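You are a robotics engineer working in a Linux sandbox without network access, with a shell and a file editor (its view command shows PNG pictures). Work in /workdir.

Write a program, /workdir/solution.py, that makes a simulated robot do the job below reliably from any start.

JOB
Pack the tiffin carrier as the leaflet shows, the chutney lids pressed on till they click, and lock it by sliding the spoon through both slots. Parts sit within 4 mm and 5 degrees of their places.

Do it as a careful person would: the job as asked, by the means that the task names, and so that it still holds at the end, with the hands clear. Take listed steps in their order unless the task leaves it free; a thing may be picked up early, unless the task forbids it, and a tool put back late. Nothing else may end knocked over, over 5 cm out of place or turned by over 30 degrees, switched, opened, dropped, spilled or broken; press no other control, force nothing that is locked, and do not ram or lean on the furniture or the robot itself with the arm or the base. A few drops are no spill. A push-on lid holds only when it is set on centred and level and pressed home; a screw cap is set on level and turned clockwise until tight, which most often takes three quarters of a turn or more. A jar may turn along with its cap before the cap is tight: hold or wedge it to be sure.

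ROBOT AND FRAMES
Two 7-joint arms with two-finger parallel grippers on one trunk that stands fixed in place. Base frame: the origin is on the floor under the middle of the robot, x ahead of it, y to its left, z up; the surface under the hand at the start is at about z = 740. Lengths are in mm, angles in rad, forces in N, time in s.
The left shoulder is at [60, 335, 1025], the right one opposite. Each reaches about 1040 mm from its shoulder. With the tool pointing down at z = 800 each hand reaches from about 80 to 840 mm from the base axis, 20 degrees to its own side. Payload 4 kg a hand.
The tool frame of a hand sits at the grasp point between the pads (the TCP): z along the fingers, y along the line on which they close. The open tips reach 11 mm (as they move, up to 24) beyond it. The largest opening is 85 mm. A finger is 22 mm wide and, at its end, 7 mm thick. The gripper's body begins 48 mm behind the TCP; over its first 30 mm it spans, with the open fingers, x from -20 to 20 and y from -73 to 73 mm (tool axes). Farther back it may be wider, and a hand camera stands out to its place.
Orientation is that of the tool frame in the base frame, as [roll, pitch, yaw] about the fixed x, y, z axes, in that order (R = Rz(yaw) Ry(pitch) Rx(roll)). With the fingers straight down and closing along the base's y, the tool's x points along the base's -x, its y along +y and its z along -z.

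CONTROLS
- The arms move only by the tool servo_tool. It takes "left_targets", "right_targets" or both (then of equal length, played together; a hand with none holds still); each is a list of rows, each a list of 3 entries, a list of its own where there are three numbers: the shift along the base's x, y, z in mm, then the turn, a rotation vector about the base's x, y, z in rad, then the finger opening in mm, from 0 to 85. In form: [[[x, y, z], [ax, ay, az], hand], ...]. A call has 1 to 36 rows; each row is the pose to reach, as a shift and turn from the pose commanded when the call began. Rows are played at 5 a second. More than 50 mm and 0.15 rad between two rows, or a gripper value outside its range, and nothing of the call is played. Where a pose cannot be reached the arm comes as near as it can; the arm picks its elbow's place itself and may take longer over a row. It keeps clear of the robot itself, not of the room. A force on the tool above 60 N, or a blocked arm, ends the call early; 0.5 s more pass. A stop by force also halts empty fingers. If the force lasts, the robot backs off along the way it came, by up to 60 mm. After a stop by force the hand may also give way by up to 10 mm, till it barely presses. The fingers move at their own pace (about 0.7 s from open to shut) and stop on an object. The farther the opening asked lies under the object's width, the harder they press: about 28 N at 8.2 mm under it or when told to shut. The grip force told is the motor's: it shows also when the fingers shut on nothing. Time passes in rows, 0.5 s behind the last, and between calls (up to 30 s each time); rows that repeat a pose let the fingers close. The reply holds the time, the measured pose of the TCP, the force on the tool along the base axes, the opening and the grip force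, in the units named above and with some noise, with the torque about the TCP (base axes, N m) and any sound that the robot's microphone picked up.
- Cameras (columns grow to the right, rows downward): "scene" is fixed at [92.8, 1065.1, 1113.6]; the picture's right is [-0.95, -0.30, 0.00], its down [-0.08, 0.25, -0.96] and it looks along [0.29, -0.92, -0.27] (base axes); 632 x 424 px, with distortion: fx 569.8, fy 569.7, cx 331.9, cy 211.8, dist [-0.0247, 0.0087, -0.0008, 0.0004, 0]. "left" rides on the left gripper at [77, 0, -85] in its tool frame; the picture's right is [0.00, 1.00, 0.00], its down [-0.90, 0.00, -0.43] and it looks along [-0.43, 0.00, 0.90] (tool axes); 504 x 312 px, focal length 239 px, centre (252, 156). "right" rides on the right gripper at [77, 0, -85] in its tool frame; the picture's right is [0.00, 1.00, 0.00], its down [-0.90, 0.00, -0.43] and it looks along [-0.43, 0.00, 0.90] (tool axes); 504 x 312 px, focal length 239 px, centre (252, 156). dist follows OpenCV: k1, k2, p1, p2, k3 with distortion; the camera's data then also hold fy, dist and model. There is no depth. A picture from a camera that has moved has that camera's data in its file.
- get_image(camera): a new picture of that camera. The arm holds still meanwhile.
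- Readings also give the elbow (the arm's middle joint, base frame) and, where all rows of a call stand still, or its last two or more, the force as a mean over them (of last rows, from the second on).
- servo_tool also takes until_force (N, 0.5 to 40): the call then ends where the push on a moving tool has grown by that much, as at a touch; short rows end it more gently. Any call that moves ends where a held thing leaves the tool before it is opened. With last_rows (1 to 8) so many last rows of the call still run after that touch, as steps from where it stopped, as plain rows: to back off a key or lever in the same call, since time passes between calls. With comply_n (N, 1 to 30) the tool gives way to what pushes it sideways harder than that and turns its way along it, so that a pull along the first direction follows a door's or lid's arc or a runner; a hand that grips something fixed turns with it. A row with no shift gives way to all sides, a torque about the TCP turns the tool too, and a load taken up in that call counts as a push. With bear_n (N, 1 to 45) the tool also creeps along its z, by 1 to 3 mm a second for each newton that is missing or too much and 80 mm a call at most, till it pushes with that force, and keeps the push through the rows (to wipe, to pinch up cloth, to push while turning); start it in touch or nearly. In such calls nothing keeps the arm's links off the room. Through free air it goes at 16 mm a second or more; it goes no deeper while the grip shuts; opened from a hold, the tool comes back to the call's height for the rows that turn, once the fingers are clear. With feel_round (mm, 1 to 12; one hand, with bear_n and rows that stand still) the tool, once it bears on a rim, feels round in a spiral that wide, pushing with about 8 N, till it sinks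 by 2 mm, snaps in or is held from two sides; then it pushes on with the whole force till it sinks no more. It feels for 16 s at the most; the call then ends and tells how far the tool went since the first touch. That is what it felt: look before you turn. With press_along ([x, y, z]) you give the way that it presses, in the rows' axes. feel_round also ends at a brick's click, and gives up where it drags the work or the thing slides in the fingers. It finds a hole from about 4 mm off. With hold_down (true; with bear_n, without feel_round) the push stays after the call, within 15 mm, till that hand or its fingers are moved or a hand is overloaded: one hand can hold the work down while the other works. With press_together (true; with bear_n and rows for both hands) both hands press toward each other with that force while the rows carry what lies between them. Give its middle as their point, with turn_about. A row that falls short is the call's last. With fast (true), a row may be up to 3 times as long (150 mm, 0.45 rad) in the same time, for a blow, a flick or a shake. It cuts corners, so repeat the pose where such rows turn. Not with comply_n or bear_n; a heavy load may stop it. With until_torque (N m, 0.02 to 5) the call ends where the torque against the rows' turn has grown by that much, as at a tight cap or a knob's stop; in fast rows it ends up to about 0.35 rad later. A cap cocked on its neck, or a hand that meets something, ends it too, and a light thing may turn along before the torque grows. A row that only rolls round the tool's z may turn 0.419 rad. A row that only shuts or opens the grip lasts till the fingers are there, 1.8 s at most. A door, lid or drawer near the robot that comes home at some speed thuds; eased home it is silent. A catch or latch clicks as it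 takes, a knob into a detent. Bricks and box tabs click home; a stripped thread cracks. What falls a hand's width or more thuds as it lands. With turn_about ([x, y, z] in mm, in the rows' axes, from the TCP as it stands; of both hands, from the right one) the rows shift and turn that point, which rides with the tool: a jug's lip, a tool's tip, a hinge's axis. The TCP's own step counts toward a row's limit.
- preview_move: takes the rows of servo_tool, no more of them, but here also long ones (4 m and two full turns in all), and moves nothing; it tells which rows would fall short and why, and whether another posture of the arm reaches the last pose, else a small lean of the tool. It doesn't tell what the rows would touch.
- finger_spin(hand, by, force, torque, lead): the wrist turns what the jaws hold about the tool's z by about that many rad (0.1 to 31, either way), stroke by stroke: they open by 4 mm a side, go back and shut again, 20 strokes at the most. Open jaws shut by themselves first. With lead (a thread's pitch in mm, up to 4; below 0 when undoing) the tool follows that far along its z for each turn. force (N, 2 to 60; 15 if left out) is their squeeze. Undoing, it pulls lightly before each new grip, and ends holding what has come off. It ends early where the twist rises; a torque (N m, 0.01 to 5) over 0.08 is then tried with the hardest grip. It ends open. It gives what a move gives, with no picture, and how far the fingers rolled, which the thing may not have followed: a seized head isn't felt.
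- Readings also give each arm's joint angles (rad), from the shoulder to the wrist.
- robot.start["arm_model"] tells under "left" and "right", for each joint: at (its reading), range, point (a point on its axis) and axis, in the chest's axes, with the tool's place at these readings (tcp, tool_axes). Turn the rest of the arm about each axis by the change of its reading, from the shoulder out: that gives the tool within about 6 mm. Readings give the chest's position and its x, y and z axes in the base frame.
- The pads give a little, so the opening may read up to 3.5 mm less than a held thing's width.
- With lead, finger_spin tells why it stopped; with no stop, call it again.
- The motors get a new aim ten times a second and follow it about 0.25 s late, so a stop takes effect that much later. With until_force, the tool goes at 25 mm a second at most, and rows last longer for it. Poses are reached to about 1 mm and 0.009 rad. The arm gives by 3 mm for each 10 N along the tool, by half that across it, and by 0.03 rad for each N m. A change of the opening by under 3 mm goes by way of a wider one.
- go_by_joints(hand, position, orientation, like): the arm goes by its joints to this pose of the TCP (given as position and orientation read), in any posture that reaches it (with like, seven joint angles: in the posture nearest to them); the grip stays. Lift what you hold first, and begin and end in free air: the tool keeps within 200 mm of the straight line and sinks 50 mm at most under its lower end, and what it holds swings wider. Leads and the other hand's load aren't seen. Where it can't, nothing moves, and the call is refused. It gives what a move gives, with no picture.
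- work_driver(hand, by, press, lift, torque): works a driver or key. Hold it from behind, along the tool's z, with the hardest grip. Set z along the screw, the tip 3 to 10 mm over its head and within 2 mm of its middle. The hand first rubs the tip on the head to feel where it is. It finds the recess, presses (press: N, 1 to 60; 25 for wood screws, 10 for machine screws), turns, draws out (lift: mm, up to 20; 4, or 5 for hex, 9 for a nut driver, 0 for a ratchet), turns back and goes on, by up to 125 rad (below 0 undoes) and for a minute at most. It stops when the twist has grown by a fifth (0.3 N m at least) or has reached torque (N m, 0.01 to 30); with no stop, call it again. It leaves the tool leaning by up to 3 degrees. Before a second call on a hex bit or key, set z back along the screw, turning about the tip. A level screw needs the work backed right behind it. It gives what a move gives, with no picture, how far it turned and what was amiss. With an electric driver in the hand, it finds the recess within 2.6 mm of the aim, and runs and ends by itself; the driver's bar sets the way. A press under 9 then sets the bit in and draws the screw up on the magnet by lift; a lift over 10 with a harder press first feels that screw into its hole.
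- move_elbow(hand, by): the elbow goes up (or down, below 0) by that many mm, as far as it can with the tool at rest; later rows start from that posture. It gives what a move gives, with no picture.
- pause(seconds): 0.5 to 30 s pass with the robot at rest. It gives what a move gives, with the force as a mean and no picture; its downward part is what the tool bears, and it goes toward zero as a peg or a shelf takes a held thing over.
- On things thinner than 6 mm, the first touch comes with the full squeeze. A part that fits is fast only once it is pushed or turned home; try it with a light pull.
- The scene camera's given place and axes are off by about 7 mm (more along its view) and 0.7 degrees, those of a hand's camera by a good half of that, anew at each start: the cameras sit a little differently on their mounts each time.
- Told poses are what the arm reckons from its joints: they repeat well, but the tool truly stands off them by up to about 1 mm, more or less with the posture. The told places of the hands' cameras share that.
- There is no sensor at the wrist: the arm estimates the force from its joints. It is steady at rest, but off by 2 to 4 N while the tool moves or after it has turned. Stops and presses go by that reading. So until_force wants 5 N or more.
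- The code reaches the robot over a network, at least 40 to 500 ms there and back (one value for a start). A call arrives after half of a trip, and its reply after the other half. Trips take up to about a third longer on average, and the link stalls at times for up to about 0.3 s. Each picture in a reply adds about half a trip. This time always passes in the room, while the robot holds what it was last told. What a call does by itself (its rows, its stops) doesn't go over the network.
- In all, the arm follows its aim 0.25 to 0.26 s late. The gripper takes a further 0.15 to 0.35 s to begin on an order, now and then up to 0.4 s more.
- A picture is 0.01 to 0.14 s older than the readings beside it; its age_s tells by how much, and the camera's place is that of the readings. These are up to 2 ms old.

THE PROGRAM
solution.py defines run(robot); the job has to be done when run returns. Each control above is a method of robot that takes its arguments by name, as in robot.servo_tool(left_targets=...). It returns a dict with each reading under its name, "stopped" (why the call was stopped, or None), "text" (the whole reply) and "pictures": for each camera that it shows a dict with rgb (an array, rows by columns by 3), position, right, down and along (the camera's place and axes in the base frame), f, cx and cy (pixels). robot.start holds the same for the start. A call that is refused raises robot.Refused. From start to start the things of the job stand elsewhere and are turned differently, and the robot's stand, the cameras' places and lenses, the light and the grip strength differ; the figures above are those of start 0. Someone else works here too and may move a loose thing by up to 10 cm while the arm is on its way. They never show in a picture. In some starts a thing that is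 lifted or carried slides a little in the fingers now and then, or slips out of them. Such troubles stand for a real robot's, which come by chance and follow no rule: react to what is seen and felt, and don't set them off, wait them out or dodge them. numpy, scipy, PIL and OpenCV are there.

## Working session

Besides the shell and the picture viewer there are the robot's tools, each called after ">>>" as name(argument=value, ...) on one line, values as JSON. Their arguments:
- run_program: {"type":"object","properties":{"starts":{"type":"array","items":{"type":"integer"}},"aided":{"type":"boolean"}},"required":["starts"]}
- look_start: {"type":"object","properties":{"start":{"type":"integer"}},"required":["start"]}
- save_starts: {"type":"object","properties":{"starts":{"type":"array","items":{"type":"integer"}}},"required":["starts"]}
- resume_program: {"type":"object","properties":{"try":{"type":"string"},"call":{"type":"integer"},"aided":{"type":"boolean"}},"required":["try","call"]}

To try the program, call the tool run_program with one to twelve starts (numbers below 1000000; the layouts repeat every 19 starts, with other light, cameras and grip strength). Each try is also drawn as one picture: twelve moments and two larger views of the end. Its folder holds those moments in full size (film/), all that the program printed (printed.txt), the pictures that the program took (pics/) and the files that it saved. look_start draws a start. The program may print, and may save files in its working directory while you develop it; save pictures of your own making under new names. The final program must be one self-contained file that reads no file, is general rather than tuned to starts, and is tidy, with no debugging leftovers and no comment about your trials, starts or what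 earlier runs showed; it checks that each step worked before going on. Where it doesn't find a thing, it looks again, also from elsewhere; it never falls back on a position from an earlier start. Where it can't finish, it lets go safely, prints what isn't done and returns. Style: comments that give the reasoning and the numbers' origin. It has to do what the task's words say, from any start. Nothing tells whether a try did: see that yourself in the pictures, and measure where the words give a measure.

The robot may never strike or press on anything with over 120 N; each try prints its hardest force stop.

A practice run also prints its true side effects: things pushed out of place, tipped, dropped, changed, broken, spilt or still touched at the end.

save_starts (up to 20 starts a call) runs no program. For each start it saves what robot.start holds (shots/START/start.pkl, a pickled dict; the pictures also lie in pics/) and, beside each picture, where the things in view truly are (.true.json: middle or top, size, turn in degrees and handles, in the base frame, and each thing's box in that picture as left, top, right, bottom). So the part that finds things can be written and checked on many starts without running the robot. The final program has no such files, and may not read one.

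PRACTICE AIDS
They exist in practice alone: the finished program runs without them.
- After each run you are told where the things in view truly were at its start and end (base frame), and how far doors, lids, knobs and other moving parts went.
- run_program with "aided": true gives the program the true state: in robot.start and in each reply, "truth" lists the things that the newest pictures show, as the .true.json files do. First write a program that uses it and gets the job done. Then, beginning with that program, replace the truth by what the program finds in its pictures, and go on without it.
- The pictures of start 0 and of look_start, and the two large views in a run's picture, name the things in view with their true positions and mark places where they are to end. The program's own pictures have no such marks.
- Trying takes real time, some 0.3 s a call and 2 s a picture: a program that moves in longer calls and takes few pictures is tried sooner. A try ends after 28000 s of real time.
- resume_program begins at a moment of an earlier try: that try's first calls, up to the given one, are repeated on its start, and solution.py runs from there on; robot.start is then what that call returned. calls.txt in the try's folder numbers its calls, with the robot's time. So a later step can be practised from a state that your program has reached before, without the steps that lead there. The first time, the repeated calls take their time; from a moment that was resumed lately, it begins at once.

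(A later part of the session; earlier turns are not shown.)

```bash
cd /workdir && wc -l src/*.py && cat src/a_head.py src/b_shapes.py src/c_view.py
```

```text
   106 src/a_head.py
    55 src/b_shapes.py
   205 src/c_view.py
   214 src/d_arm.py
   104 src/e_calibrate.py
   130 src/f_steel.py
    49 src/g_colour.py
   206 src/h_parts.py
   204 src/i_bench.py
   131 src/j_plan.py
   262 src/k_hands.py
   127 src/k_threader.py
   289 src/l_job.py
  2082 total
"""Pack the tiffin carrier as its leaflet shows and lock it with the spoon.

Lengths are in mm, angles in rad, forces in N.
"""
import copy
import functools
import itertools
from collections import Counter, namedtuple

import cv2
import numpy as np
from scipy.ndimage import maximum_filter1d
from scipy.optimize import least_squares
from scipy.spatial.transform import Rotation, Slerp

X, Y, Z = np.eye(3)
DEG = np.pi / 180
TABLE = 740.0


class Trouble(Exception):
    """A step did not go as planned; the caller looks again and retries."""


class Slipped(Trouble):
    """The held part has left the fingers."""


# ---------------------------------------------------------------- poses

def turn(vector):
    return Rotation.from_rotvec(vector).as_matrix()


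def turn_vector(matrix):
    return Rotation.from_matrix(matrix).as_rotvec()


def unit(v):
    return v / (np.linalg.norm(v, axis=-1, keepdims=True) + 1e-12)


def heading(v):
    return np.arctan2(v[1], v[0])


def level(angle):
    """The level unit vector with this heading."""
    return np.array([np.cos(angle), np.sin(angle), 0.0])


def shifts_round(way):
    return [way * X, -way * X, way * Y, -way * Y]


def wrap(angle, period=2 * np.pi):
    return (angle + period / 2) % period - period / 2


def apart(a, b):
    """Distance as seen from above."""
    return np.linalg.norm((np.asarray(a) - b)[..., :2], axis=-1)


class Pose:
    """A rigid transform. `a @ b` composes poses, `a @ points` maps points."""

    def __init__(self, p=(0, 0, 0), R=np.eye(3)):
        self.p, self.R = np.array(p, float), np.array(R, float)

    @staticmethod
    def flat(p, yaw=0.0, dip=0.0):
        return Pose(p, turn(Z * yaw) @ turn(Y * dip))

    def __matmul__(self, other):
        if isinstance(other, Pose):
            return Pose(self @ other.p, self.R @ other.R)
        return np.asarray(other, float) @ self.R.T + self.p

    def __add__(self, shift):
        return Pose(self.p + shift, self.R)

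    def at_height(self, z):
        return Pose([*self.p[:2], z], self.R)

    def nudged(self, step):
        """Shifted by step[:3] and turned by step[3:], both in its own axes."""
        return self @ Pose(step[:3], turn(step[3:]))

    @property
    def inv(self):
        return Pose(-self.p @ self.R, self.R.T)

    @property
    def yaw(self):
        return heading(self.R[:, 0])

    @property
    def dip(self):
        return -np.arcsin(self.R[2, 0])

    @property
    def tilt(self):
        return np.arccos(min(1.0, abs(self.R[2, 2])))


# ---------------------------------------------------------------- the hand's shape

def tip_reach(opening):
    """How far the tips stand beyond the TCP. They swing on 57 mm links: 11 mm open, 24 shut."""
    return np.sqrt(57.0 ** 2 - (opening / 2 - 6.0) ** 2) - 32.7


@functools.lru_cache(256)
def finger_boxes(opening):
    """Both fingers as (low, high) corners in tool axes, measured with the other hand's camera."""
    half, tip = opening / 2, tip_reach(opening)
    boxes = [((-11, half, tip - 38), (11, half + 7.5, tip)),                # pad
             ((-8, half, tip - 38), (8, half + 13.5, tip - 6.5)),           # its backing
             ((-14, half, tip - 44), (14, half + 18, tip - 38))]            # its joint
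    for share in (0.25, 0.5, 0.75, 1.0):                                    # the slanting links
        out = half + 30 + share * max(37 - half, 0)
        bottom = tip - 43 + (share - 0.25) * (-25 - tip)
        thick = 14 if share == 0.25 else 19.5
        boxes.append(((-thick, min(half, 25), -92), (thick, out, bottom)))
    boxes = np.array(boxes, float)
    return np.concatenate([boxes, np.sort(boxes * [1, -1, 1], axis=1)])


BODY_BOXES = np.array([((-21, -42, -100), (21, 42, -47)),       # palm
                       ((-30, -40, -100), (30, 40, -78)),
                       ((-57, -14, -122), (-30, 14, -82)),      # plug
                       ((63, -15, -116), (100, 15, -82)),       # camera
                       ((30, -15, -128), (70, 15, -104)),       # its bracket
                       ((0, -47, -175), (78, 47, -137)),        # the wrist's sensor housing
                       ((-55, -55, -370), (55, 55, -245))], float)  # wrist joint
WRIST_RADIUS = 39.0  # from 100 mm behind the TCP


@functools.lru_cache(256)
def hand_points(opening):
    """Corners and midpoints of all the hand's boxes."""
    boxes = np.concatenate([finger_boxes(opening), BODY_BOXES])
    shares = np.array(list(itertools.product((0, 0.5, 1), repeat=3)))
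    return (boxes[:, :1] + shares * (boxes[:, 1:] - boxes[:, :1])).reshape(-1, 3)


def lowest(hand, opening):
    return (hand @ hand_points(opening))[:, 2].min()


def clearance(pose, opening, points, enough=12.0):
    """The least distance between the hand and any of the points."""
    local = pose.inv @ points
    local = local[(abs(local - [20, 0, -170]) < np.add([80, 73, 195], enough)).all(1)]
    boxes = np.concatenate([finger_boxes(opening), BODY_BOXES])[:, :, None]
    gaps = np.linalg.norm(np.maximum(np.maximum(boxes[:, 0] - local, local - boxes[:, 1]), 0), axis=2)
    wrist = np.maximum(apart(local, 0) - WRIST_RADIUS, local[:, 2] + 100)
    return min(gaps.min(initial=enough), wrist.min(initial=enough))


# ---------------------------------------------------------------- pictures

# The hand camera's nominal mount (right, down, along in tool axes).
CAMERA_TILT = 25.5 * DEG
MOUNT = Pose([77, 0, -85], turn(-CAMERA_TILT * Y) @ turn(90 * DEG * Z))


class View:
    """One hand camera picture, with the hand's pose and opening."""

    def __init__(self, picture, opening, mount):
        self.rgb = np.asarray(picture["rgb"], np.float32)
        self.f = picture["f"]
        # The stated centre counts from the pixel's corner, arrays from its middle.
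        self.centre = np.array([picture["cx"], picture["cy"]]) - 0.5
        axes = np.transpose([picture["right"], picture["down"], picture["along"]])
        self.tool = Pose(picture["position"], turn(turn_vector(axes))) @ MOUNT.inv
        self.opening = opening
        self.edge_maps, self.tints = {}, {}
        self.remount(mount)

    def remount(self, mount):
        self.camera = self.tool @ mount
        self.clear = np.ones(self.rgb.shape[:2], np.uint8)
        for low, high in finger_boxes(self.opening):
            self.clear &= 1 - self.covered(self.tool @ list(itertools.product(*zip(low, high))))

    def covered(self, points):
        """A mask of the pixels that a convex thing covers."""
        hull = cv2.convexHull(np.clip(self.project(points), -9999, 9999).round().astype(np.int32))
        return cv2.polylines(cv2.fillConvexPoly(np.zeros_like(self.clear), hull, 1), [hull], True, 1, 3)

    def only(self, clear):
        twin = copy.copy(self)
        twin.clear, twin.edge_maps, twin.tints = self.clear & clear, {}, {}
        return twin

    def past(self, points):
        """This view without the pixels that a held thing covers."""
        return self.only(1 - self.covered(points))

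    def through(self, points):
        """What this view shows through an opening."""
        return self.only(self.covered(points))

    def project(self, points):
        local = self.camera.inv @ points
        return local[..., :2] / np.maximum(local[..., 2:], 1.0) * self.f + self.centre

    def rays(self, pixels):
        slopes = (np.asarray(pixels, float) - self.centre) / self.f
        return np.concatenate([slopes, np.ones_like(slopes[..., :1])], -1) @ self.camera.R.T

    def on_plane(self, pixels, point, normal=Z):
        rays = self.rays(pixels)
        return self.camera.p + rays * ((point - self.camera.p) @ normal / (rays @ normal))[..., None]

    def sees(self, points):
        return sample(self.clear, self.project(points), cv2.INTER_NEAREST) > 0

    def chroma(self):
        """Log ratios red/green and green/blue, less those of the greyish background."""
        ratios = -np.diff(np.log(cv2.GaussianBlur(self.rgb, (0, 0), 0.6) + 8), axis=2)
        cast = np.median(ratios[(abs(ratios).max(2) < 0.25) & (self.clear > 0)], axis=0)
        return ratios - np.clip(cast, -0.08, 0.08)

    def tinted(self, tint):
        """This view with, as its first channel, how much of a tint each pixel has (0 to 120)."""
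        if tint not in self.tints:
            share = self.chroma @ [1, 1j] / complex(*tint)
            amount = np.clip(share.real, 0, 1) * np.clip((38 - abs(np.angle(share, deg=True))) / 12, 0, 1)
            amount *= self.rgb.max(2) > 30
            near = cv2.blur(cv2.dilate(amount, np.ones((7, 7))), (3, 3))
            twin = self.tints[tint] = copy.copy(self)
            twin.rgb = np.dstack([120 * amount, 0.25 * self.rgb * near[..., None]]).astype(np.float32)
            twin.edge_maps = {}
        return self.tints[tint]

    def edge_map(self, blur):
        """Edge direction as (cos, sin) of its doubled angle, so that dark-to-light and
        light-to-dark count alike: polished steel shows either. Strong edges saturate."""
        if blur not in self.edge_maps:
            smooth = cv2.GaussianBlur(self.rgb, (0, 0), 0.7)
            gx, gy = (cv2.Sobel(smooth, -1, *order, scale=1 / 8) for order in ((1, 0), (0, 1)))
            power = (gx * gx + gy * gy).mean(2) + 5.0 ** 2
            field = np.dstack([(gx * gx - gy * gy).mean(2), (2 * gx * gy).mean(2)]) / power[..., None]
            self.edge_maps[blur] = cv2.GaussianBlur(field * self.clear[..., None], (0, 0), blur)
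        return self.edge_maps[blur]

    def outline(self, edges):
        """Pixels of an edge model's points, and the normals to the edges there."""
        ends = self.project(edges)
        along = unit(ends[..., 1, :] - ends[..., 0, :])
        return ends[..., 0, :], along[..., ::-1] * [-1, 1]

    def find_edges(self, pixels, normals, reach):
        """How far along each normal the clearest edge within reach lies, and its weight."""
        steps = np.arange(-reach - 1, reach + 1.01, 0.25)
        line = pixels[:, None] + normals[:, None] * steps[:, None]
        side = normals[:, None, ::-1] * [-1, 1]
        profile = sum(sample(self.rgb, line + side * k, cv2.INTER_CUBIC) for k in (-1, 0, 1)) / 3
        contrast = np.linalg.norm(profile[:, 4:] - profile[:, :-4], axis=2)
        steps = steps[2:-2]
        before, here, after = contrast[:, :-2], contrast[:, 1:-1], contrast[:, 2:]
        peaks = here * (here >= before) * (here > after)
        best = (np.sqrt(peaks) * np.exp(-0.5 * (steps[1:-1] / reach) ** 2)).argmax(1)
        before, here, after, peak = (a[np.arange(len(best)), best] for a in (before, here, after, peaks))
        gap = steps[1:-1][best] + 0.125 * np.clip((after - before) / (2 * here - before - after + 1e-6), -1, 1)
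        visible = sample(self.clear, line[:, [0, -1]], cv2.INTER_NEAREST).all(1)
        return gap, visible * peak ** 2 / (peak ** 2 + 12.0 ** 2)


def sample(image, pixels, interpolation=cv2.INTER_LINEAR):
    """The image's values at any array of pixel places; 0 outside of it."""
    flat = np.clip(pixels, -999, 9999).astype(np.float32).reshape(-1, 2)
    grid = np.pad(flat, ((0, -len(flat) % 256 + 256), (0, 0))).reshape(-1, 256, 2)
    values = cv2.remap(image, grid, None, interpolation)
    return values.reshape(-1, *image.shape[2:])[:len(flat)].reshape(np.shape(pixels)[:-1] + image.shape[2:])


# An edge model is an array (n, 2, 3): points on a thing's edges, each with a
# second point 1 mm farther along that edge.

def line(a, b, spacing=2.0):
    a, b = np.array(a, float), np.array(b, float)
    count = max(2, round(np.linalg.norm(b - a) / spacing))
    points = a + (b - a) * ((np.arange(count) + 0.5) / count)[:, None]
    return np.stack([points, points + unit(b - a)], 1)


def ring(radius, z, spacing=3.0):
    angles = np.linspace(0, 2 * np.pi, max(6, round(2 * np.pi * radius / spacing)), endpoint=False)
    out = np.stack([np.cos(angles), np.sin(angles), 0 * angles], 1)
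    return np.stack([out * radius, out * radius + np.cross(Z, out)], 1) + Z * z


def silhouette(points):
    """The edge model of a convex thing, given points all over its surface."""
    def model(eye):
        axes = np.linalg.svd((points.mean(0) - eye)[None])[2]
        local = (points - eye) @ axes.T
        flat = (local[:, 1:] / local[:, :1] * np.linalg.norm(eye)).astype(np.float32)
        loop = cv2.convexHull(flat, returnPoints=False).ravel()
        loop = np.r_[loop, loop[0]]
        way = np.r_[0, np.linalg.norm(np.diff(flat[loop], axis=0), axis=1).cumsum()]
        at = np.linspace(0, way[-1], 64, endpoint=False)[:, None] + [0, 1]
        return np.dstack([np.interp(at % way[-1], way, column) for column in points[loop].T])
    return model


def mirrored(edges, *axes):
    edges = np.concatenate(edges)
    for axis in axes:
        edges = np.concatenate([edges, edges * (1 - 2 * axis)])
    return edges


def search_edges(views, model, guess, span, step, yaws=(0.0,), blur=1.5):
    """The pose, on a level grid round the guess, at which a model best covers the edges seen."""
    ticks = np.arange(-span, span + 0.01, step)
    shifts = np.array([[x, y, 0] for x in ticks for y in ticks])
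    best = (-np.inf, guess)
    for yaw in yaws:
        pose = Pose(guess.p, turn(Z * yaw) @ guess.R)
        score = 0
        for view in views:
            edges = pose @ model(pose.inv @ view.camera.p)
            nx, ny = view.outline(edges)[1].T
            seen = sample(view.edge_map(blur), view.project(edges[:, 0] + shifts[:, None]))
            score = score + (seen[..., 0] * (nx * nx - ny * ny) + seen[..., 1] * 2 * nx * ny).mean(1)
        if score.max() > best[0]:
            best = (score.max(), pose + shifts[score.argmax()])
    return best[1], best[0] / len(views)


def fit_edges(views, model, guess, slack, reaches=(3, 2, 1.5, 1.5)):
    """Refine a pose until the model lies on the edges seen.

    `model(eye)` gives the edges that show from a camera place in the thing's own axes.
    `slack` tells how far the guess may be off along and about those axes.
    """
    slack, state = np.array(slack, float), np.zeros(6)
    for reach in reaches:
        pose = guess.nudged(state * slack)
        found = []
        for view in views:
            edges = model(pose.inv @ view.camera.p)
            pixels, normals = view.outline(pose @ edges)
            moved = [view.project(guess.nudged((state + 0.01 * e) * slack) @ edges[:, 0]) for e in np.eye(6)]
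            slopes = ((np.array(moved) - pixels) * normals).sum(2).T / 0.01
            found.append((slopes, *view.find_edges(pixels, normals, reach)))
        slopes, gaps, weights = (np.concatenate(column) for column in zip(*found))
        change = np.zeros(6)
        for scale in np.geomspace(reach, reach / 3, 5):  # Cauchy weights drop stray edges
            trust = weights / (1 + ((gaps - slopes @ change) / scale) ** 2)
            change = np.linalg.solve((slopes.T * trust) @ slopes + np.eye(6), (slopes.T * trust) @ gaps - state)
        state += change
    return guess.nudged(state * slack)


def score_of(sighting):
    return sighting[1]
```

```bash
cd /workdir && cat src/g_colour.py src/h_parts.py src/i_bench.py
```

```text
# ---------------------------------------------------------------- the coloured parts

TINTS = {"pakoda": (0.42, 0.5), "egg": (0.31, 0.17), "red": (0.75, -0.05), "green": (-0.54, 0.32)}
POT_RADIUS, POT_HEIGHT, CAP_RADIUS, CAP_HEIGHT, CAP_SEAT = 22.4, 32.0, 26.0, 10.0, 24.5
EGG_DIPS = (2 * DEG, 20 * DEG)  # the slopes at which an egg comes to rest
# All pakodas have the same lumps; this hull was fitted to their outlines from all sides.
PAKODA_LUMPS = np.array([
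    (-4.4, 6.9, 0), (-10.6, -9.2, 0.4), (-13.8, -0.9, 1.2), (-9.3, -11.4, 2.5), (-14.4, -3.9, 2.6),
    (13.3, 4.8, 3.5), (13.4, -7.9, 3.8), (-1.2, -14, 4.2), (-12.7, -9.2, 4.4), (9, -13.8, 5),
    (-16.3, 2.3, 5.5), (-2.2, 13.3, 6.4), (-10.8, 10, 7.2), (3.6, -15, 8.4), (8.1, -14.5, 8.5),
    (7.4, 14, 9), (-7.8, -12.9, 9.4), (16.5, -3.6, 10.2), (9.4, 12.4, 10.8), (11.1, -13, 11.1),
    (16.3, 2.5, 11.3), (15.8, -6.5, 11.9), (-5.2, 13.3, 12.2), (1.7, 14.3, 12.6), (-13.2, 8.2, 12.6),
    (-15.5, -2.5, 12.8), (-9.5, -9.7, 15), (15.3, 2.4, 15.6), (-13.8, 2.6, 15.8), (-8, 10.4, 16.8),
    (1.2, 12.6, 17.1), (4.5, -11.5, 18.4), (7.5, -8.3, 20), (7.9, 5.9, 20.2), (8.8, -4.1, 20.9),
    (1.8, -9.7, 21.1)])


def lathe(*profile):
    """Points on a round thing, given (radius, z) pairs."""
    return np.concatenate([ring(radius, z)[:, 0] for radius, z in profile])


def pakoda_surface():
    """To the fingers a pakoda is a smooth dome, 24 high on a foot of 34 by 30."""
    return lathe(*[(15 * np.cos(a), 24 * np.sin(a)) for a in np.linspace(0, 1.4, 6)]) * [17 / 15, 1, 1]


def egg_surface():
    """Its origin is its middle, x runs to its pointed end."""
    along, around = np.meshgrid(np.linspace(0, np.pi, 25), np.linspace(0, 2 * np.pi, 24, endpoint=False))
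    radius = 21 * np.sin(along) * (1 - 0.08 * np.cos(along))
    return np.dstack([27.4 * np.cos(along), radius * np.cos(around), radius * np.sin(around)]).reshape(-1, 3)


def find_patches(views, tint, z, smallest, largest):
    """Middles of the patches of a tint, seen on a level plane, whose radius lies in this range."""
    places = np.dstack(np.meshgrid(np.arange(120, 860, 2), np.arange(-620, 760, 2), z)).astype(float)
    amount = sum(sample(view.tinted(tint).rgb[..., 0] * view.clear, view.project(places)) for view in views)
    count = sum(view.sees(places).astype(int) for view in views)
    mask = (amount > 50 * np.maximum(count, 1)).astype(np.uint8)
    outlines, family = cv2.findContours(mask, cv2.RETR_CCOMP, cv2.CHAIN_APPROX_SIMPLE)
    for k, outline in enumerate(outlines):  # a highlight makes a hole
        if family[0, k, 3] >= 0 and cv2.contourArea(outline) < 500:
            cv2.drawContours(mask, outlines, k, 1, -1)
    radius = 2 * cv2.GaussianBlur(cv2.distanceTransform(mask, cv2.DIST_L2, 5), (0, 0), 1)
    peaks = (radius == cv2.dilate(radius, np.ones((19, 19)))) & (radius > smallest) & (radius < largest)
    return places[peaks]


# ---------------------------------------------------------------- the parts and how to hold them

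ROUND = np.inf
FINGER_FLOOR = DIVIDER_TOP + 1  # how deep the fingers may go in a tin with dividers
SHOVE_PLAY = 3.5  # the gap between a pad and a pakoda before it is pushed
Grip = namedtuple("Grip", "cost hand width")  # `hand` is the tool's pose in the part's axes


def corner_drop(pitch, aside):
    """How far a leaning pad's lowest corner lies below a point on its lower edge."""
    return abs(np.sin(pitch)) * (11 - np.sign(pitch) * aside)


def pinch(point, width, bite, yaw, pitch=0.0, roll=0.0, cost=0.0, aside=None):
    """A grip on a point with the pads' lowest corner `bite` below it. The point lies `aside`
    of the pads' middle; if they lean, then toward that corner."""
    if aside is None:
        aside = np.clip(15 * pitch, -6, 6)
    depth = (bite - corner_drop(pitch, aside)) / np.cos(pitch)
    hand = hand_pose(point, yaw, pitch, roll) @ Pose([-aside, 0, depth - tip_reach(width)])
    return Grip(cost + (pitch / (18 * DEG)) ** 2 + (roll / (7 * DEG)) ** 2, hand, width)


def angles(limit, step):
    return np.arange(-limit, limit + 1, step) * DEG


def tin_grips():
    """By the wall, a quarter turn from the lugs, so that the hand clears the uprights."""
    wall = (TIN_RADIUS + TIN_BORE) / 2
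    return [pinch((0, y, TIN_HEIGHT - 12), TIN_RADIUS - TIN_BORE, 16, yaw, pitch, cost=10 * abs(pitch), aside=0)
            for y in (-wall, wall) for yaw in (0, np.pi) for pitch in angles(20, 10)]


def dome_pinch(edge, yaw, pitch, aside, cost, play=0.0):
    """A grip on a pakoda with the pads' lower edges, which pass its middle `edge` above its foot."""
    across, along = np.hypot(15 * np.cos(yaw), 17 * np.sin(yaw)), np.hypot(17 * np.cos(yaw), 15 * np.sin(yaw))
    half = across * np.sqrt(1 - edge ** 2 / (24 ** 2 + (along * np.tan(pitch)) ** 2))
    return pinch(edge * Z, 2 * (half + play), corner_drop(pitch, aside), yaw, pitch, cost=cost, aside=aside)


def pakoda_grips():
    """As high as will hold, since the dividers stop the fingers and it drops the rest of the way;
    above 11 mm the dome is squeezed out. Inside the tin's wall the fingers only fit across its
    short side, or nearly; the other grips are for setting it aside."""
    skews = [(skew, 7.5, (-4, 0, 4)) for skew in angles(15, 5)]
    skews += [(skew * DEG, 15, [0]) for skew in (-75, -60, -45, -30, 30, 45, 60, 75, 90)]
    return [dome_pinch(edge, side + skew, pitch, aside,
                       min(3, (skew / (8 * DEG)) ** 2) + (aside / 5) ** 2 + 12 * (edge > 8))
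            for side in (0, np.pi) for edge in (10.5, 7.5, 5.5) for skew, step, asides in skews
            for pitch in angles(45, step) for aside in asides if aside * pitch >= 0]


def pakoda_shoves():
    """Only its crown stands above the dividers, and that is too round to pinch. So a pad pushes
    it, along y: the fingers stand astride of it, or shut behind it."""
    crown = FINGER_FLOOR - TIN_FLOOR
    astride = [dome_pinch(crown + corner_drop(pitch, aside), yaw, pitch, aside, (aside / 5) ** 2, SHOVE_PLAY)
               for yaw in (0, np.pi) for pitch in angles(22.5, 7.5) for aside in (-4, 0, 4)]
    behind = [pinch((0, -13 - SHOVE_PLAY, crown + corner_drop(pitch, aside)), 0, corner_drop(pitch, aside),
                    yaw, pitch, roll, 2, aside)
              for yaw, aside in ((np.pi / 2, -11), (-np.pi / 2, 11)) for pitch in angles(8, 4) for roll in angles(8, 4)]
    return astride + behind


def egg_grips(bite):
    """End to end, or nearly: beside an egg the tin has no room for a finger."""
    return [pinch((0, 0, 0), 2 * np.hypot(20.5 * np.sin(skew), 27 * np.cos(skew)), bite, side + skew, pitch, roll,
                  (skew / (20 * DEG)) ** 2)
            for side in (-np.pi / 2, np.pi / 2) for skew in angles(80, 10) for pitch in angles(24, 8)
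            for roll in angles(10, 5) if abs(skew) < 45 * DEG or not roll]


def spoon_grips():
    """Close to the bowl, so that the tip gets through both slots before the fingers meet the
    upright. There a rest leaves room only for a corner of the pads. The shallow grip is for
    a spoon that lies flat."""
    ways = [(67.5, 8, 30, 0), (67.5, 7, 25, 5), (67.5, 6, 20, 10), (67.5, 4.8, 15, 20), (54, 3, 0, 40)]
    return [pinch(x * X, 2 * BAR_HALF_WIDTH, bite, yaw, side * lean * DEG,
                  aside=side * 11 * np.sign(lean), cost=cost + 4 * yaw)
            for x, bite, lean, cost in ways for yaw, side in ((0, -1), (np.pi, 1))]


def round_grips(radius, z, bite, most_pitch):
    return [pinch(z * Z, 2 * radius, bite, 0, pitch, cost=8 * abs(pitch)) for pitch in angles(most_pitch, 8)]


class Part:
    """One loose thing: its looks, its shape, the ways to hold it and where it was last seen.

    `turns` is the number of yaws in which it looks the same.
    `squeeze` is the force to hold it with; `nudges` are the ways to shift it within a tin.
    """

    def __init__(self, name, surface, turns, grips=(), model=None, tint=None, squeeze=30.0, nudges=()):
        self.name, self.surface, self.turns, self.squeeze = name, surface, turns, squeeze
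        self.model, self.tint = model or silhouette(surface), TINTS.get(tint)
        self.grips, self.nudges = (sorted(ways, key=lambda grip: grip.cost) for ways in (grips, nudges or grips))
        self.spins = [Pose.flat((0, 0, 0), yaw) for yaw in (angles(180, 15)[1:] if turns == ROUND else [0])]
        self.radius = apart(surface, 0).max()
        self.bottom, self.top = surface[:, 2].min(), surface[:, 2].max()
        self.least_score = 0.4 if tint else 0.15
        self.finger_floor = 0.0  # of a tin: how deep the fingers may go in it
        self.bounce = 0 * Z  # how it shifts as it lands in a tin
        self.failed_grips = []
        self.pose = None

    def shown_in(self, views, pose):
        """Those of the views that would show most of it at this pose, prepared for its tint."""
        views = [view for view in views if view.sees(pose @ self.surface[::7]).mean() > 0.3]
        return [view.tinted(self.tint) for view in views] if self.tint else views

    def sight(self, views, guess, span, sweep, rise=0.2):
        """Search within `span` and `sweep` of a guess, then refine. Returns pose and score."""
        views = self.shown_in(views, guess)
        if not views:
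            return guess, 0.0
        step = 2.0
        sweep = min(sweep, np.pi / self.turns)
        yaws = np.linspace(-sweep, sweep, 1 + 2 * int(np.ceil(sweep * self.radius / (1.6 * step))))
        pose = search_edges(views, self.model, guess, span, step, yaws)[0]
        return self.refine(views, pose, [4, 4, rise, 0.001, 0.001, 0.001 if self.turns == ROUND else 0.1])

    def refine(self, views, guess, slack):
        pose = fit_edges(views, self.model, guess, slack)
        return pose, search_edges(views, self.model, pose, 0, 1.0, blur=1.0)[1]

    def sight_leaning(self, view, pose, score):
        """A steel part that was dropped may lean on something. Improve on a level sighting, if so."""
        leaning = pose
        for _ in range(2):
            leaning, better = self.refine([view], leaning, [3, 3, 8, 0.15, 0.15, 0.03])
        if better > score + 0.03 and leaning.tilt > 3 * DEG and leaning.p[2] > pose.p[2] + 1:
            return leaning, better
        return pose, score

    def colouring(self, view, pose):
        """How much of its tint shows where it would be at this pose, from 0 to 1."""
        inside = view.covered(pose @ self.surface) & view.clear > 0
        return view.tinted(self.tint).rgb[inside, 0].sum() / 120 / max(1, inside.sum())

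    def sight_held(self, view, guess):
        """Like `sight`, between the fingers, where it may have slid down. They shade a coloured
        part, so its plain edges count too."""
        views = [view, view.tinted(self.tint)] if self.tint else [view]
        slid = max((search_edges(views, self.model, guess + -way * Z, 0 if self.tint else 3, 1.5)
                    for way in np.arange(0, 28, 1.5)), key=score_of)[0]
        if self.model is spoon_model:  # too thin for its size to tell its height
            return self.refine(views, guess, [0.05, 0.5, 0.05, 1e-4, 1e-4, 0.02])
        if not self.tint:
            return self.refine(views, slid, [3, 3, 3, 0.05, 0.05, 0.05])
        # A small part's size tells its distance poorly, so height and place are not both left free.
        return max(self.refine(views, slid, [0.05, 0.05, 3, 0.001, 0.001, 0.001]),
                   self.refine(views, guess, [3, 3, 0.05, 0.001, 0.001, 0.001]), key=score_of)


def make_frame():
    heights = np.arange(6, UPRIGHT_TOP + 1, 4.0)
    halves = np.interp(heights, [197, UPRIGHT_TOP], [UPRIGHT_HALF, 4])
    uprights = [(x, half * share, z) for z, half in zip(heights, halves)
                for share in (0, 0.5, 1) for x in (UPRIGHT_IN, UPRIGHT_OUT)]
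    surface = np.concatenate([np.unique(mirrored([uprights], X, Y), axis=0), lathe((FRAME_RADIUS, 8))])
    return Part("frame", surface, 2, model=frame_model)


def make_tin(colour):
    wall = lathe(*[(TIN_BORE, z) for z in (26, 36, 46, TIN_HEIGHT)],
                 *[(TIN_RADIUS, z) for z in (0, 14, 28, 42, TIN_HEIGHT)])
    tin = Part(colour + " tin", np.concatenate([wall, lug_edges(LUG_TOP)[::2, 0]]), 2, tin_grips(), tin_model(colour))
    tin.finger_floor = FINGER_FLOOR if DIVIDERS[colour] else 0.0
    return tin


def make_cover():
    surface = np.concatenate([lathe((TIN_RADIUS, 0), (TIN_RADIUS, COVER_TOP), (KNOB_RADIUS, KNOB_TOP)),
                              lug_edges(COVER_TOP)[::2, 0]])
    grips = [pinch(15 * Z, 2 * KNOB_RADIUS, 6, yaw, pitch) for yaw in angles(180, 30)[1:] for pitch in angles(16, 8)]
    return Part("tiffin lid", surface, 2, grips, cover_model)


def make_pakoda():
    """Food gets half the squeeze that steel does, so as not to crush it."""
    pakoda = Part("pakoda", pakoda_surface(), 1, pakoda_grips(), silhouette(PAKODA_LUMPS), "pakoda", 14, pakoda_shoves())
    pakoda.bounce = np.array([0.7, 2.0, 0.0])
    return pakoda


def make_egg():
    return Part("egg", egg_surface(), 1, egg_grips(6), tint="egg", squeeze=14, nudges=egg_grips(2))


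def make_pot(colour):
    surface = lathe((20.5, 0), (22.1, 2.5), (22.2, 12), (22.3, 22), (POT_RADIUS, POT_HEIGHT))
    return Part(colour + " pot", surface, ROUND, round_grips(POT_RADIUS, 23, 8, 24), tint=colour, squeeze=18)


def make_cap(colour):
    surface = lathe((CAP_RADIUS, 0), (CAP_RADIUS, 5), (CAP_RADIUS, CAP_HEIGHT))
    return Part(colour + " pot lid", surface, ROUND, round_grips(CAP_RADIUS, 6, 4.5, 16), tint=colour)


def make_spoon():
    surface = np.concatenate([spoon_model(100 * Z)[:, 0], lathe((8, -BOWL_DEPTH)) + BOWL_X * X])
    return Part("spoon", surface, 1, spoon_grips(), spoon_model)


# ---------------------------------------------------------------- what stands where

WHITE_TRAY, RED_TRAY = (138, 148), (154, 174)  # half sizes
TO_THE_RIGHT = -np.pi / 2
CELL = 5.0  # of the height map


class Bench:
    """The things on the table, as last seen."""

    def __init__(self):
        self.frame, self.cover, self.spoon = make_frame(), make_cover(), make_spoon()
        self.tins = {colour: make_tin(colour) for colour in DIVIDERS}
        self.pakodas = [copy.copy(pakoda) for pakoda in [make_pakoda()] * 6]
        self.eggs = [copy.copy(egg) for egg in [make_egg()] * 2]
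        self.pots = {colour: make_pot(colour) for colour in ("green", "red")}
        self.caps = {colour: make_cap(colour) for colour in self.pots}
        self.loose = [*self.tins.values(), self.cover, self.spoon, *self.pakodas, *self.eggs,
                      *self.pots.values(), *self.caps.values()]
        self.packed = [self.frame]
        self.top = self.frame  # the uppermost steel part in the frame
        self.trays = {}
        self.fixed = np.zeros((0, 3))

    def obstacles(self, without):
        """Points on all things but one. The spoon's grips are made to fit beside its rests."""
        points = [part.pose @ part.surface for part in self.loose + self.packed if part.pose and part is not without]
        if self.trays and without is not self.spoon:
            points.append(self.trays[WHITE_TRAY] @ spoon_rests()[:, 0])
        return np.concatenate([self.fixed] + points)

    def floor(self, p):
        on_tray = any((abs(pose.inv @ p)[:2] < size).all() for size, pose in self.trays.items())
        return TRAY if on_tray else TABLE

    def resting(self, part, pose):
        return Pose.flat([*pose.p[:2], self.floor(pose.p) - part.bottom], pose.yaw)

    def over_dividers(self, hand, opening):
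        """A hand pose, raised so far that the fingers clear the dividers of the uppermost tin."""
        return hand + max(0, self.top.pose.p[2] + self.top.finger_floor - lowest(hand, opening)) * Z

    def heights(self, load=None, berth=0, more=None):
        """A function that tells how high things stand within 20 mm of given points.
        The frame counts as a pillar of radius `berth`."""
        def cells(points):
            return tuple(np.clip((points[:, :2] + [200, 900]) / CELL, 0, [259, 379]).astype(int).T)

        points = self.obstacles(load) if more is None else np.concatenate([self.obstacles(load), more])
        if berth and self.frame.pose:
            pillar = lathe(*[(radius, UPRIGHT_TOP) for radius in range(10, berth, 20)])
            points = np.concatenate([points, self.frame.pose @ pillar])
        grid = np.full((260, 380), TRAY + TIN_HEIGHT)  # as high as a tin, should one have been moved
        np.maximum.at(grid, cells(points), points[:, 2])
        grid = cv2.dilate(grid, np.ones((9, 9)))
        return lambda points: grid[cells(points)]

    def note_trays(self, views):
        for size in (WHITE_TRAY, RED_TRAY):
            rim = tray_rim(*size)
            edges = np.concatenate([rim, egg_cradles()]) if size == WHITE_TRAY else rim
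            surface = np.concatenate([edges, tray_rim(*np.add(size, 2)), tray_rim(*np.add(size, -2))])[:, 0]
            tray = Part("tray", surface, 1, model=lambda eye: edges[::5])
            guesses = [Pose.flat(p + TABLE * Z, yaw) for yaw in angles(4, 4)
                       for p in find_anywhere(views, Pose.flat(TABLE * Z, yaw) @ rim, 1)]
            self.trays[size] = max((tray.sight(views, guess, 6, 2 * DEG) for guess in guesses), key=score_of)[0]
            self.fixed = np.concatenate([self.fixed, self.trays[size] @ tray.surface])

    def note_leaflet(self, views, sheet):
        """The sheet is 460 wide, and stands where the views agree on what its plane shows."""
        pitch = 4
        flats = [flatten(view, sheet, pitch) for view in views]
        agreement = sum((a * b * m * n)[:60].sum(0) for (a, m), (b, n) in itertools.combinations(flats, 2))
        agreement = np.minimum(agreement / np.percentile(agreement, 70), 1)
        first = np.convolve(agreement, np.ones(460 // pitch), "valid").argmax()
        cells = np.dstack(np.meshgrid(np.arange(first - 6, first + 460 // pitch + 6, 2), np.arange(0, 78, 2)))
        self.fixed = np.concatenate([self.fixed, sheet_points(sheet, cells, pitch).reshape(-1, 3)])

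    def note_all(self, views):
        self.note_steel(views)
        self.note_coloured(views)
        if self.spoon in self.loose:
            self.note_spoon(views)

    def note_steel(self, views):
        """Find the frame with what is packed in it, and the tins and lid that are still loose."""
        def sightings(part, z):
            radius, height = rims.get(part, (RIM_RADIUS, RIM_Z))
            places = find_anywhere(views, ring(radius, z + height), 6)
            return [part.sight(views, Pose(p + z * Z), 4, np.pi) for p in places]

        def with_marks(part, model, found):
            """The rims look alike, so what sets a part apart counts once more."""
            return [(pose, score and score + search_edges(part.shown_in(views, pose), model, pose, 2, 1)[1])
                    for pose, score in found]

        rims = {self.frame: (FRAME_RADIUS, FRAME_FLOOR), self.cover: (TIN_RADIUS, COVER_TOP)}
        rise = self.top.pose.p[2] - TABLE if self.top.pose else 0
        stacks = sightings(self.top, TABLE + rise)
        if self.top.pose:
            stacks.append(self.top.sight(views, self.top.pose, 4, 0.05))
        pose, score = max(with_marks(self.top, lambda eye: self.bare_uprights(eye) - rise * Z, stacks), key=score_of)
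        if score < 2 * self.top.least_score:
            raise Trouble("the frame is not to be seen")
        self.shift_stack(pose)
        marks = {tin: fittings_model(colour) for colour, tin in self.tins.items()}
        marks[self.cover] = lambda eye: ring(KNOB_RADIUS, KNOB_TOP)
        found = {part: [(pose, score * (apart(pose.p, self.frame.pose.p) > 120))
                        for pose, score in with_marks(part, model, sightings(part, TRAY))]
                 for part, model in marks.items() if part in self.loose}
        choices = [choice for choice in itertools.product(*found.values())
                   if all(apart(a.p, b.p) > 100 for (a, _), (b, _) in itertools.combinations(choice, 2))]
        for part, (pose, _) in zip(found, max(choices, key=lambda choice: sum(map(score_of, choice)), default=())):
            part.pose = facing(self.resting(part, pose), TO_THE_RIGHT)

    def bare_uprights(self, eye):
        covered = 12 if self.top is self.frame else self.top.pose.p[2] - TABLE + self.top.top
        return upright_edges(eye, min(covered, 172))

    def note_spoon(self, views):
        """The spoon lies on its rests, unless it shows clearly better somewhere else."""
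        def from_bowl(eye):
            return spoon_model(eye + BOWL_X * X) - BOWL_X * X

        spoon = self.spoon
        on_rests = self.trays[WHITE_TRAY] @ Pose.flat((113, 0, REST_TOP + BAR_HALF_HEIGHT), TO_THE_RIGHT)
        pose, score = spoon.sight(views, on_rests, 4, 2 * DEG)
        found = [(pose, score + 0.1)]
        for yaw in angles(180, 20)[1:]:
            bowl = Pose.flat((TRAY + BOWL_DEPTH) * Z, yaw)
            for p in find_anywhere(views, bowl @ bowl_rim(), 3):
                shown = spoon.shown_in(views, bowl @ Pose(-BOWL_X * X) + p)
                if shown:
                    guess = search_edges(shown, from_bowl, bowl + p, 2, 2, angles(14, 1))[0] @ Pose(-BOWL_X * X)
                    found.append(spoon.sight(views, self.resting(spoon, guess), 2, 0.0))
        spoon.pose = max(found, key=score_of)[0]

    def sightings(self, part, views, z):
        """Everything in the views that could be this coloured part standing at about this height."""
        found = []
        middle = z + (part.top - part.bottom) / 2
        for p in find_patches(views, part.tint, middle, 0.45 * part.radius, 1.3 * part.radius):
            pose, score = part.sight(views, Pose([*p[:2], z - part.bottom]), 8, np.pi, rise=2)
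            inside = pose @ ring(0.55 * part.radius, 0.75 * part.top)[:, 0]
            seen = np.concatenate([sample(view.chroma, view.project(inside))[view.sees(inside)] for view in views])
            if score > 0.4 and len(seen):
                seen = seen[np.argsort(np.linalg.norm(seen, axis=1))[len(seen) // 2:]].mean(0)
                if min([*TINTS.values(), (0.08, 0.04)], key=lambda tint: apart(seen, tint)) == part.tint:
                    found.append((pose, score))
        return found

    def note_coloured(self, views):
        """Give each loose coloured part the best sighting that no other part explains better."""
        parts = [part for part in self.loose if part.tint]
        found = [(score, name, pose) for name, part in {part.name: part for part in parts}.items()
                 for pose, score in self.sightings(part, views, TABLE + 2)
                 if apart(pose.p, self.frame.pose.p) > TIN_RADIUS + 10]
        for part in parts:
            part.pose = None
        for score, name, pose in sorted(found, key=lambda entry: -entry[0]):
            waiting = [part for part in parts if part.name == name and not part.pose]
            if waiting and all(apart(part.pose.p, pose.p) > 22 for part in parts if part.pose):
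                waiting[0].pose = self.resting(waiting[0], pose)

    def note_packed(self, part):
        self.loose.remove(part)
        self.packed.append(part)

    def note_lost(self, part):
        self.packed.remove(part)
        self.loose.append(part)
        part.pose = None

    def shift_stack(self, pose):
        """The uppermost steel part was seen at this pose; all that is packed went with it."""
        pose = Pose.flat([*pose.p[:2], self.top.pose.p[2] if self.top.pose else TABLE], pose.yaw)
        if self.top.pose:
            pose = facing(pose, self.top.pose.yaw)
            shift = pose @ self.top.pose.inv
            for part in self.packed:
                part.pose = shift @ part.pose
        else:  # the frame's x, the leaflet's right, is where the spoon goes in
            pose = facing(pose, heading(RIGHT_SHOULDER - pose.p))
        self.top.pose = pose

    def note_stack(self, view, span=8):
        """Bring the frame and its contents up to date from a close view. Returns how much higher
        they show than they are, as the arm's reckoning of its own height is a little off."""
        pose, score = self.top.sight([view], self.top.pose, span, span / 100, rise=1)
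        edges = pose @ self.top.model(pose.inv @ view.camera.p)[:, 0]
        if score < 0.23 * max(view.sees(edges).mean(), 0.3):  # the hand and its load hide a part of them
            raise Trouble("the frame is not where it was")
        self.shift_stack(pose)
        if self.top is not self.frame:
            slack = [0.5, 0.5, 0.01, 1e-4, 1e-4, 0.007]
            self.frame.pose = fit_edges([view], self.bare_uprights, self.frame.pose, slack)
        return pose.p[2] - self.top.pose.p[2]


def facing(pose, yaw):
    """Of a pose and its twin half a turn away, the one that is nearer to this yaw."""
    return pose @ Pose.flat((0, 0, 0), np.pi * (abs(wrap(pose.yaw - yaw)) > np.pi / 2))
```

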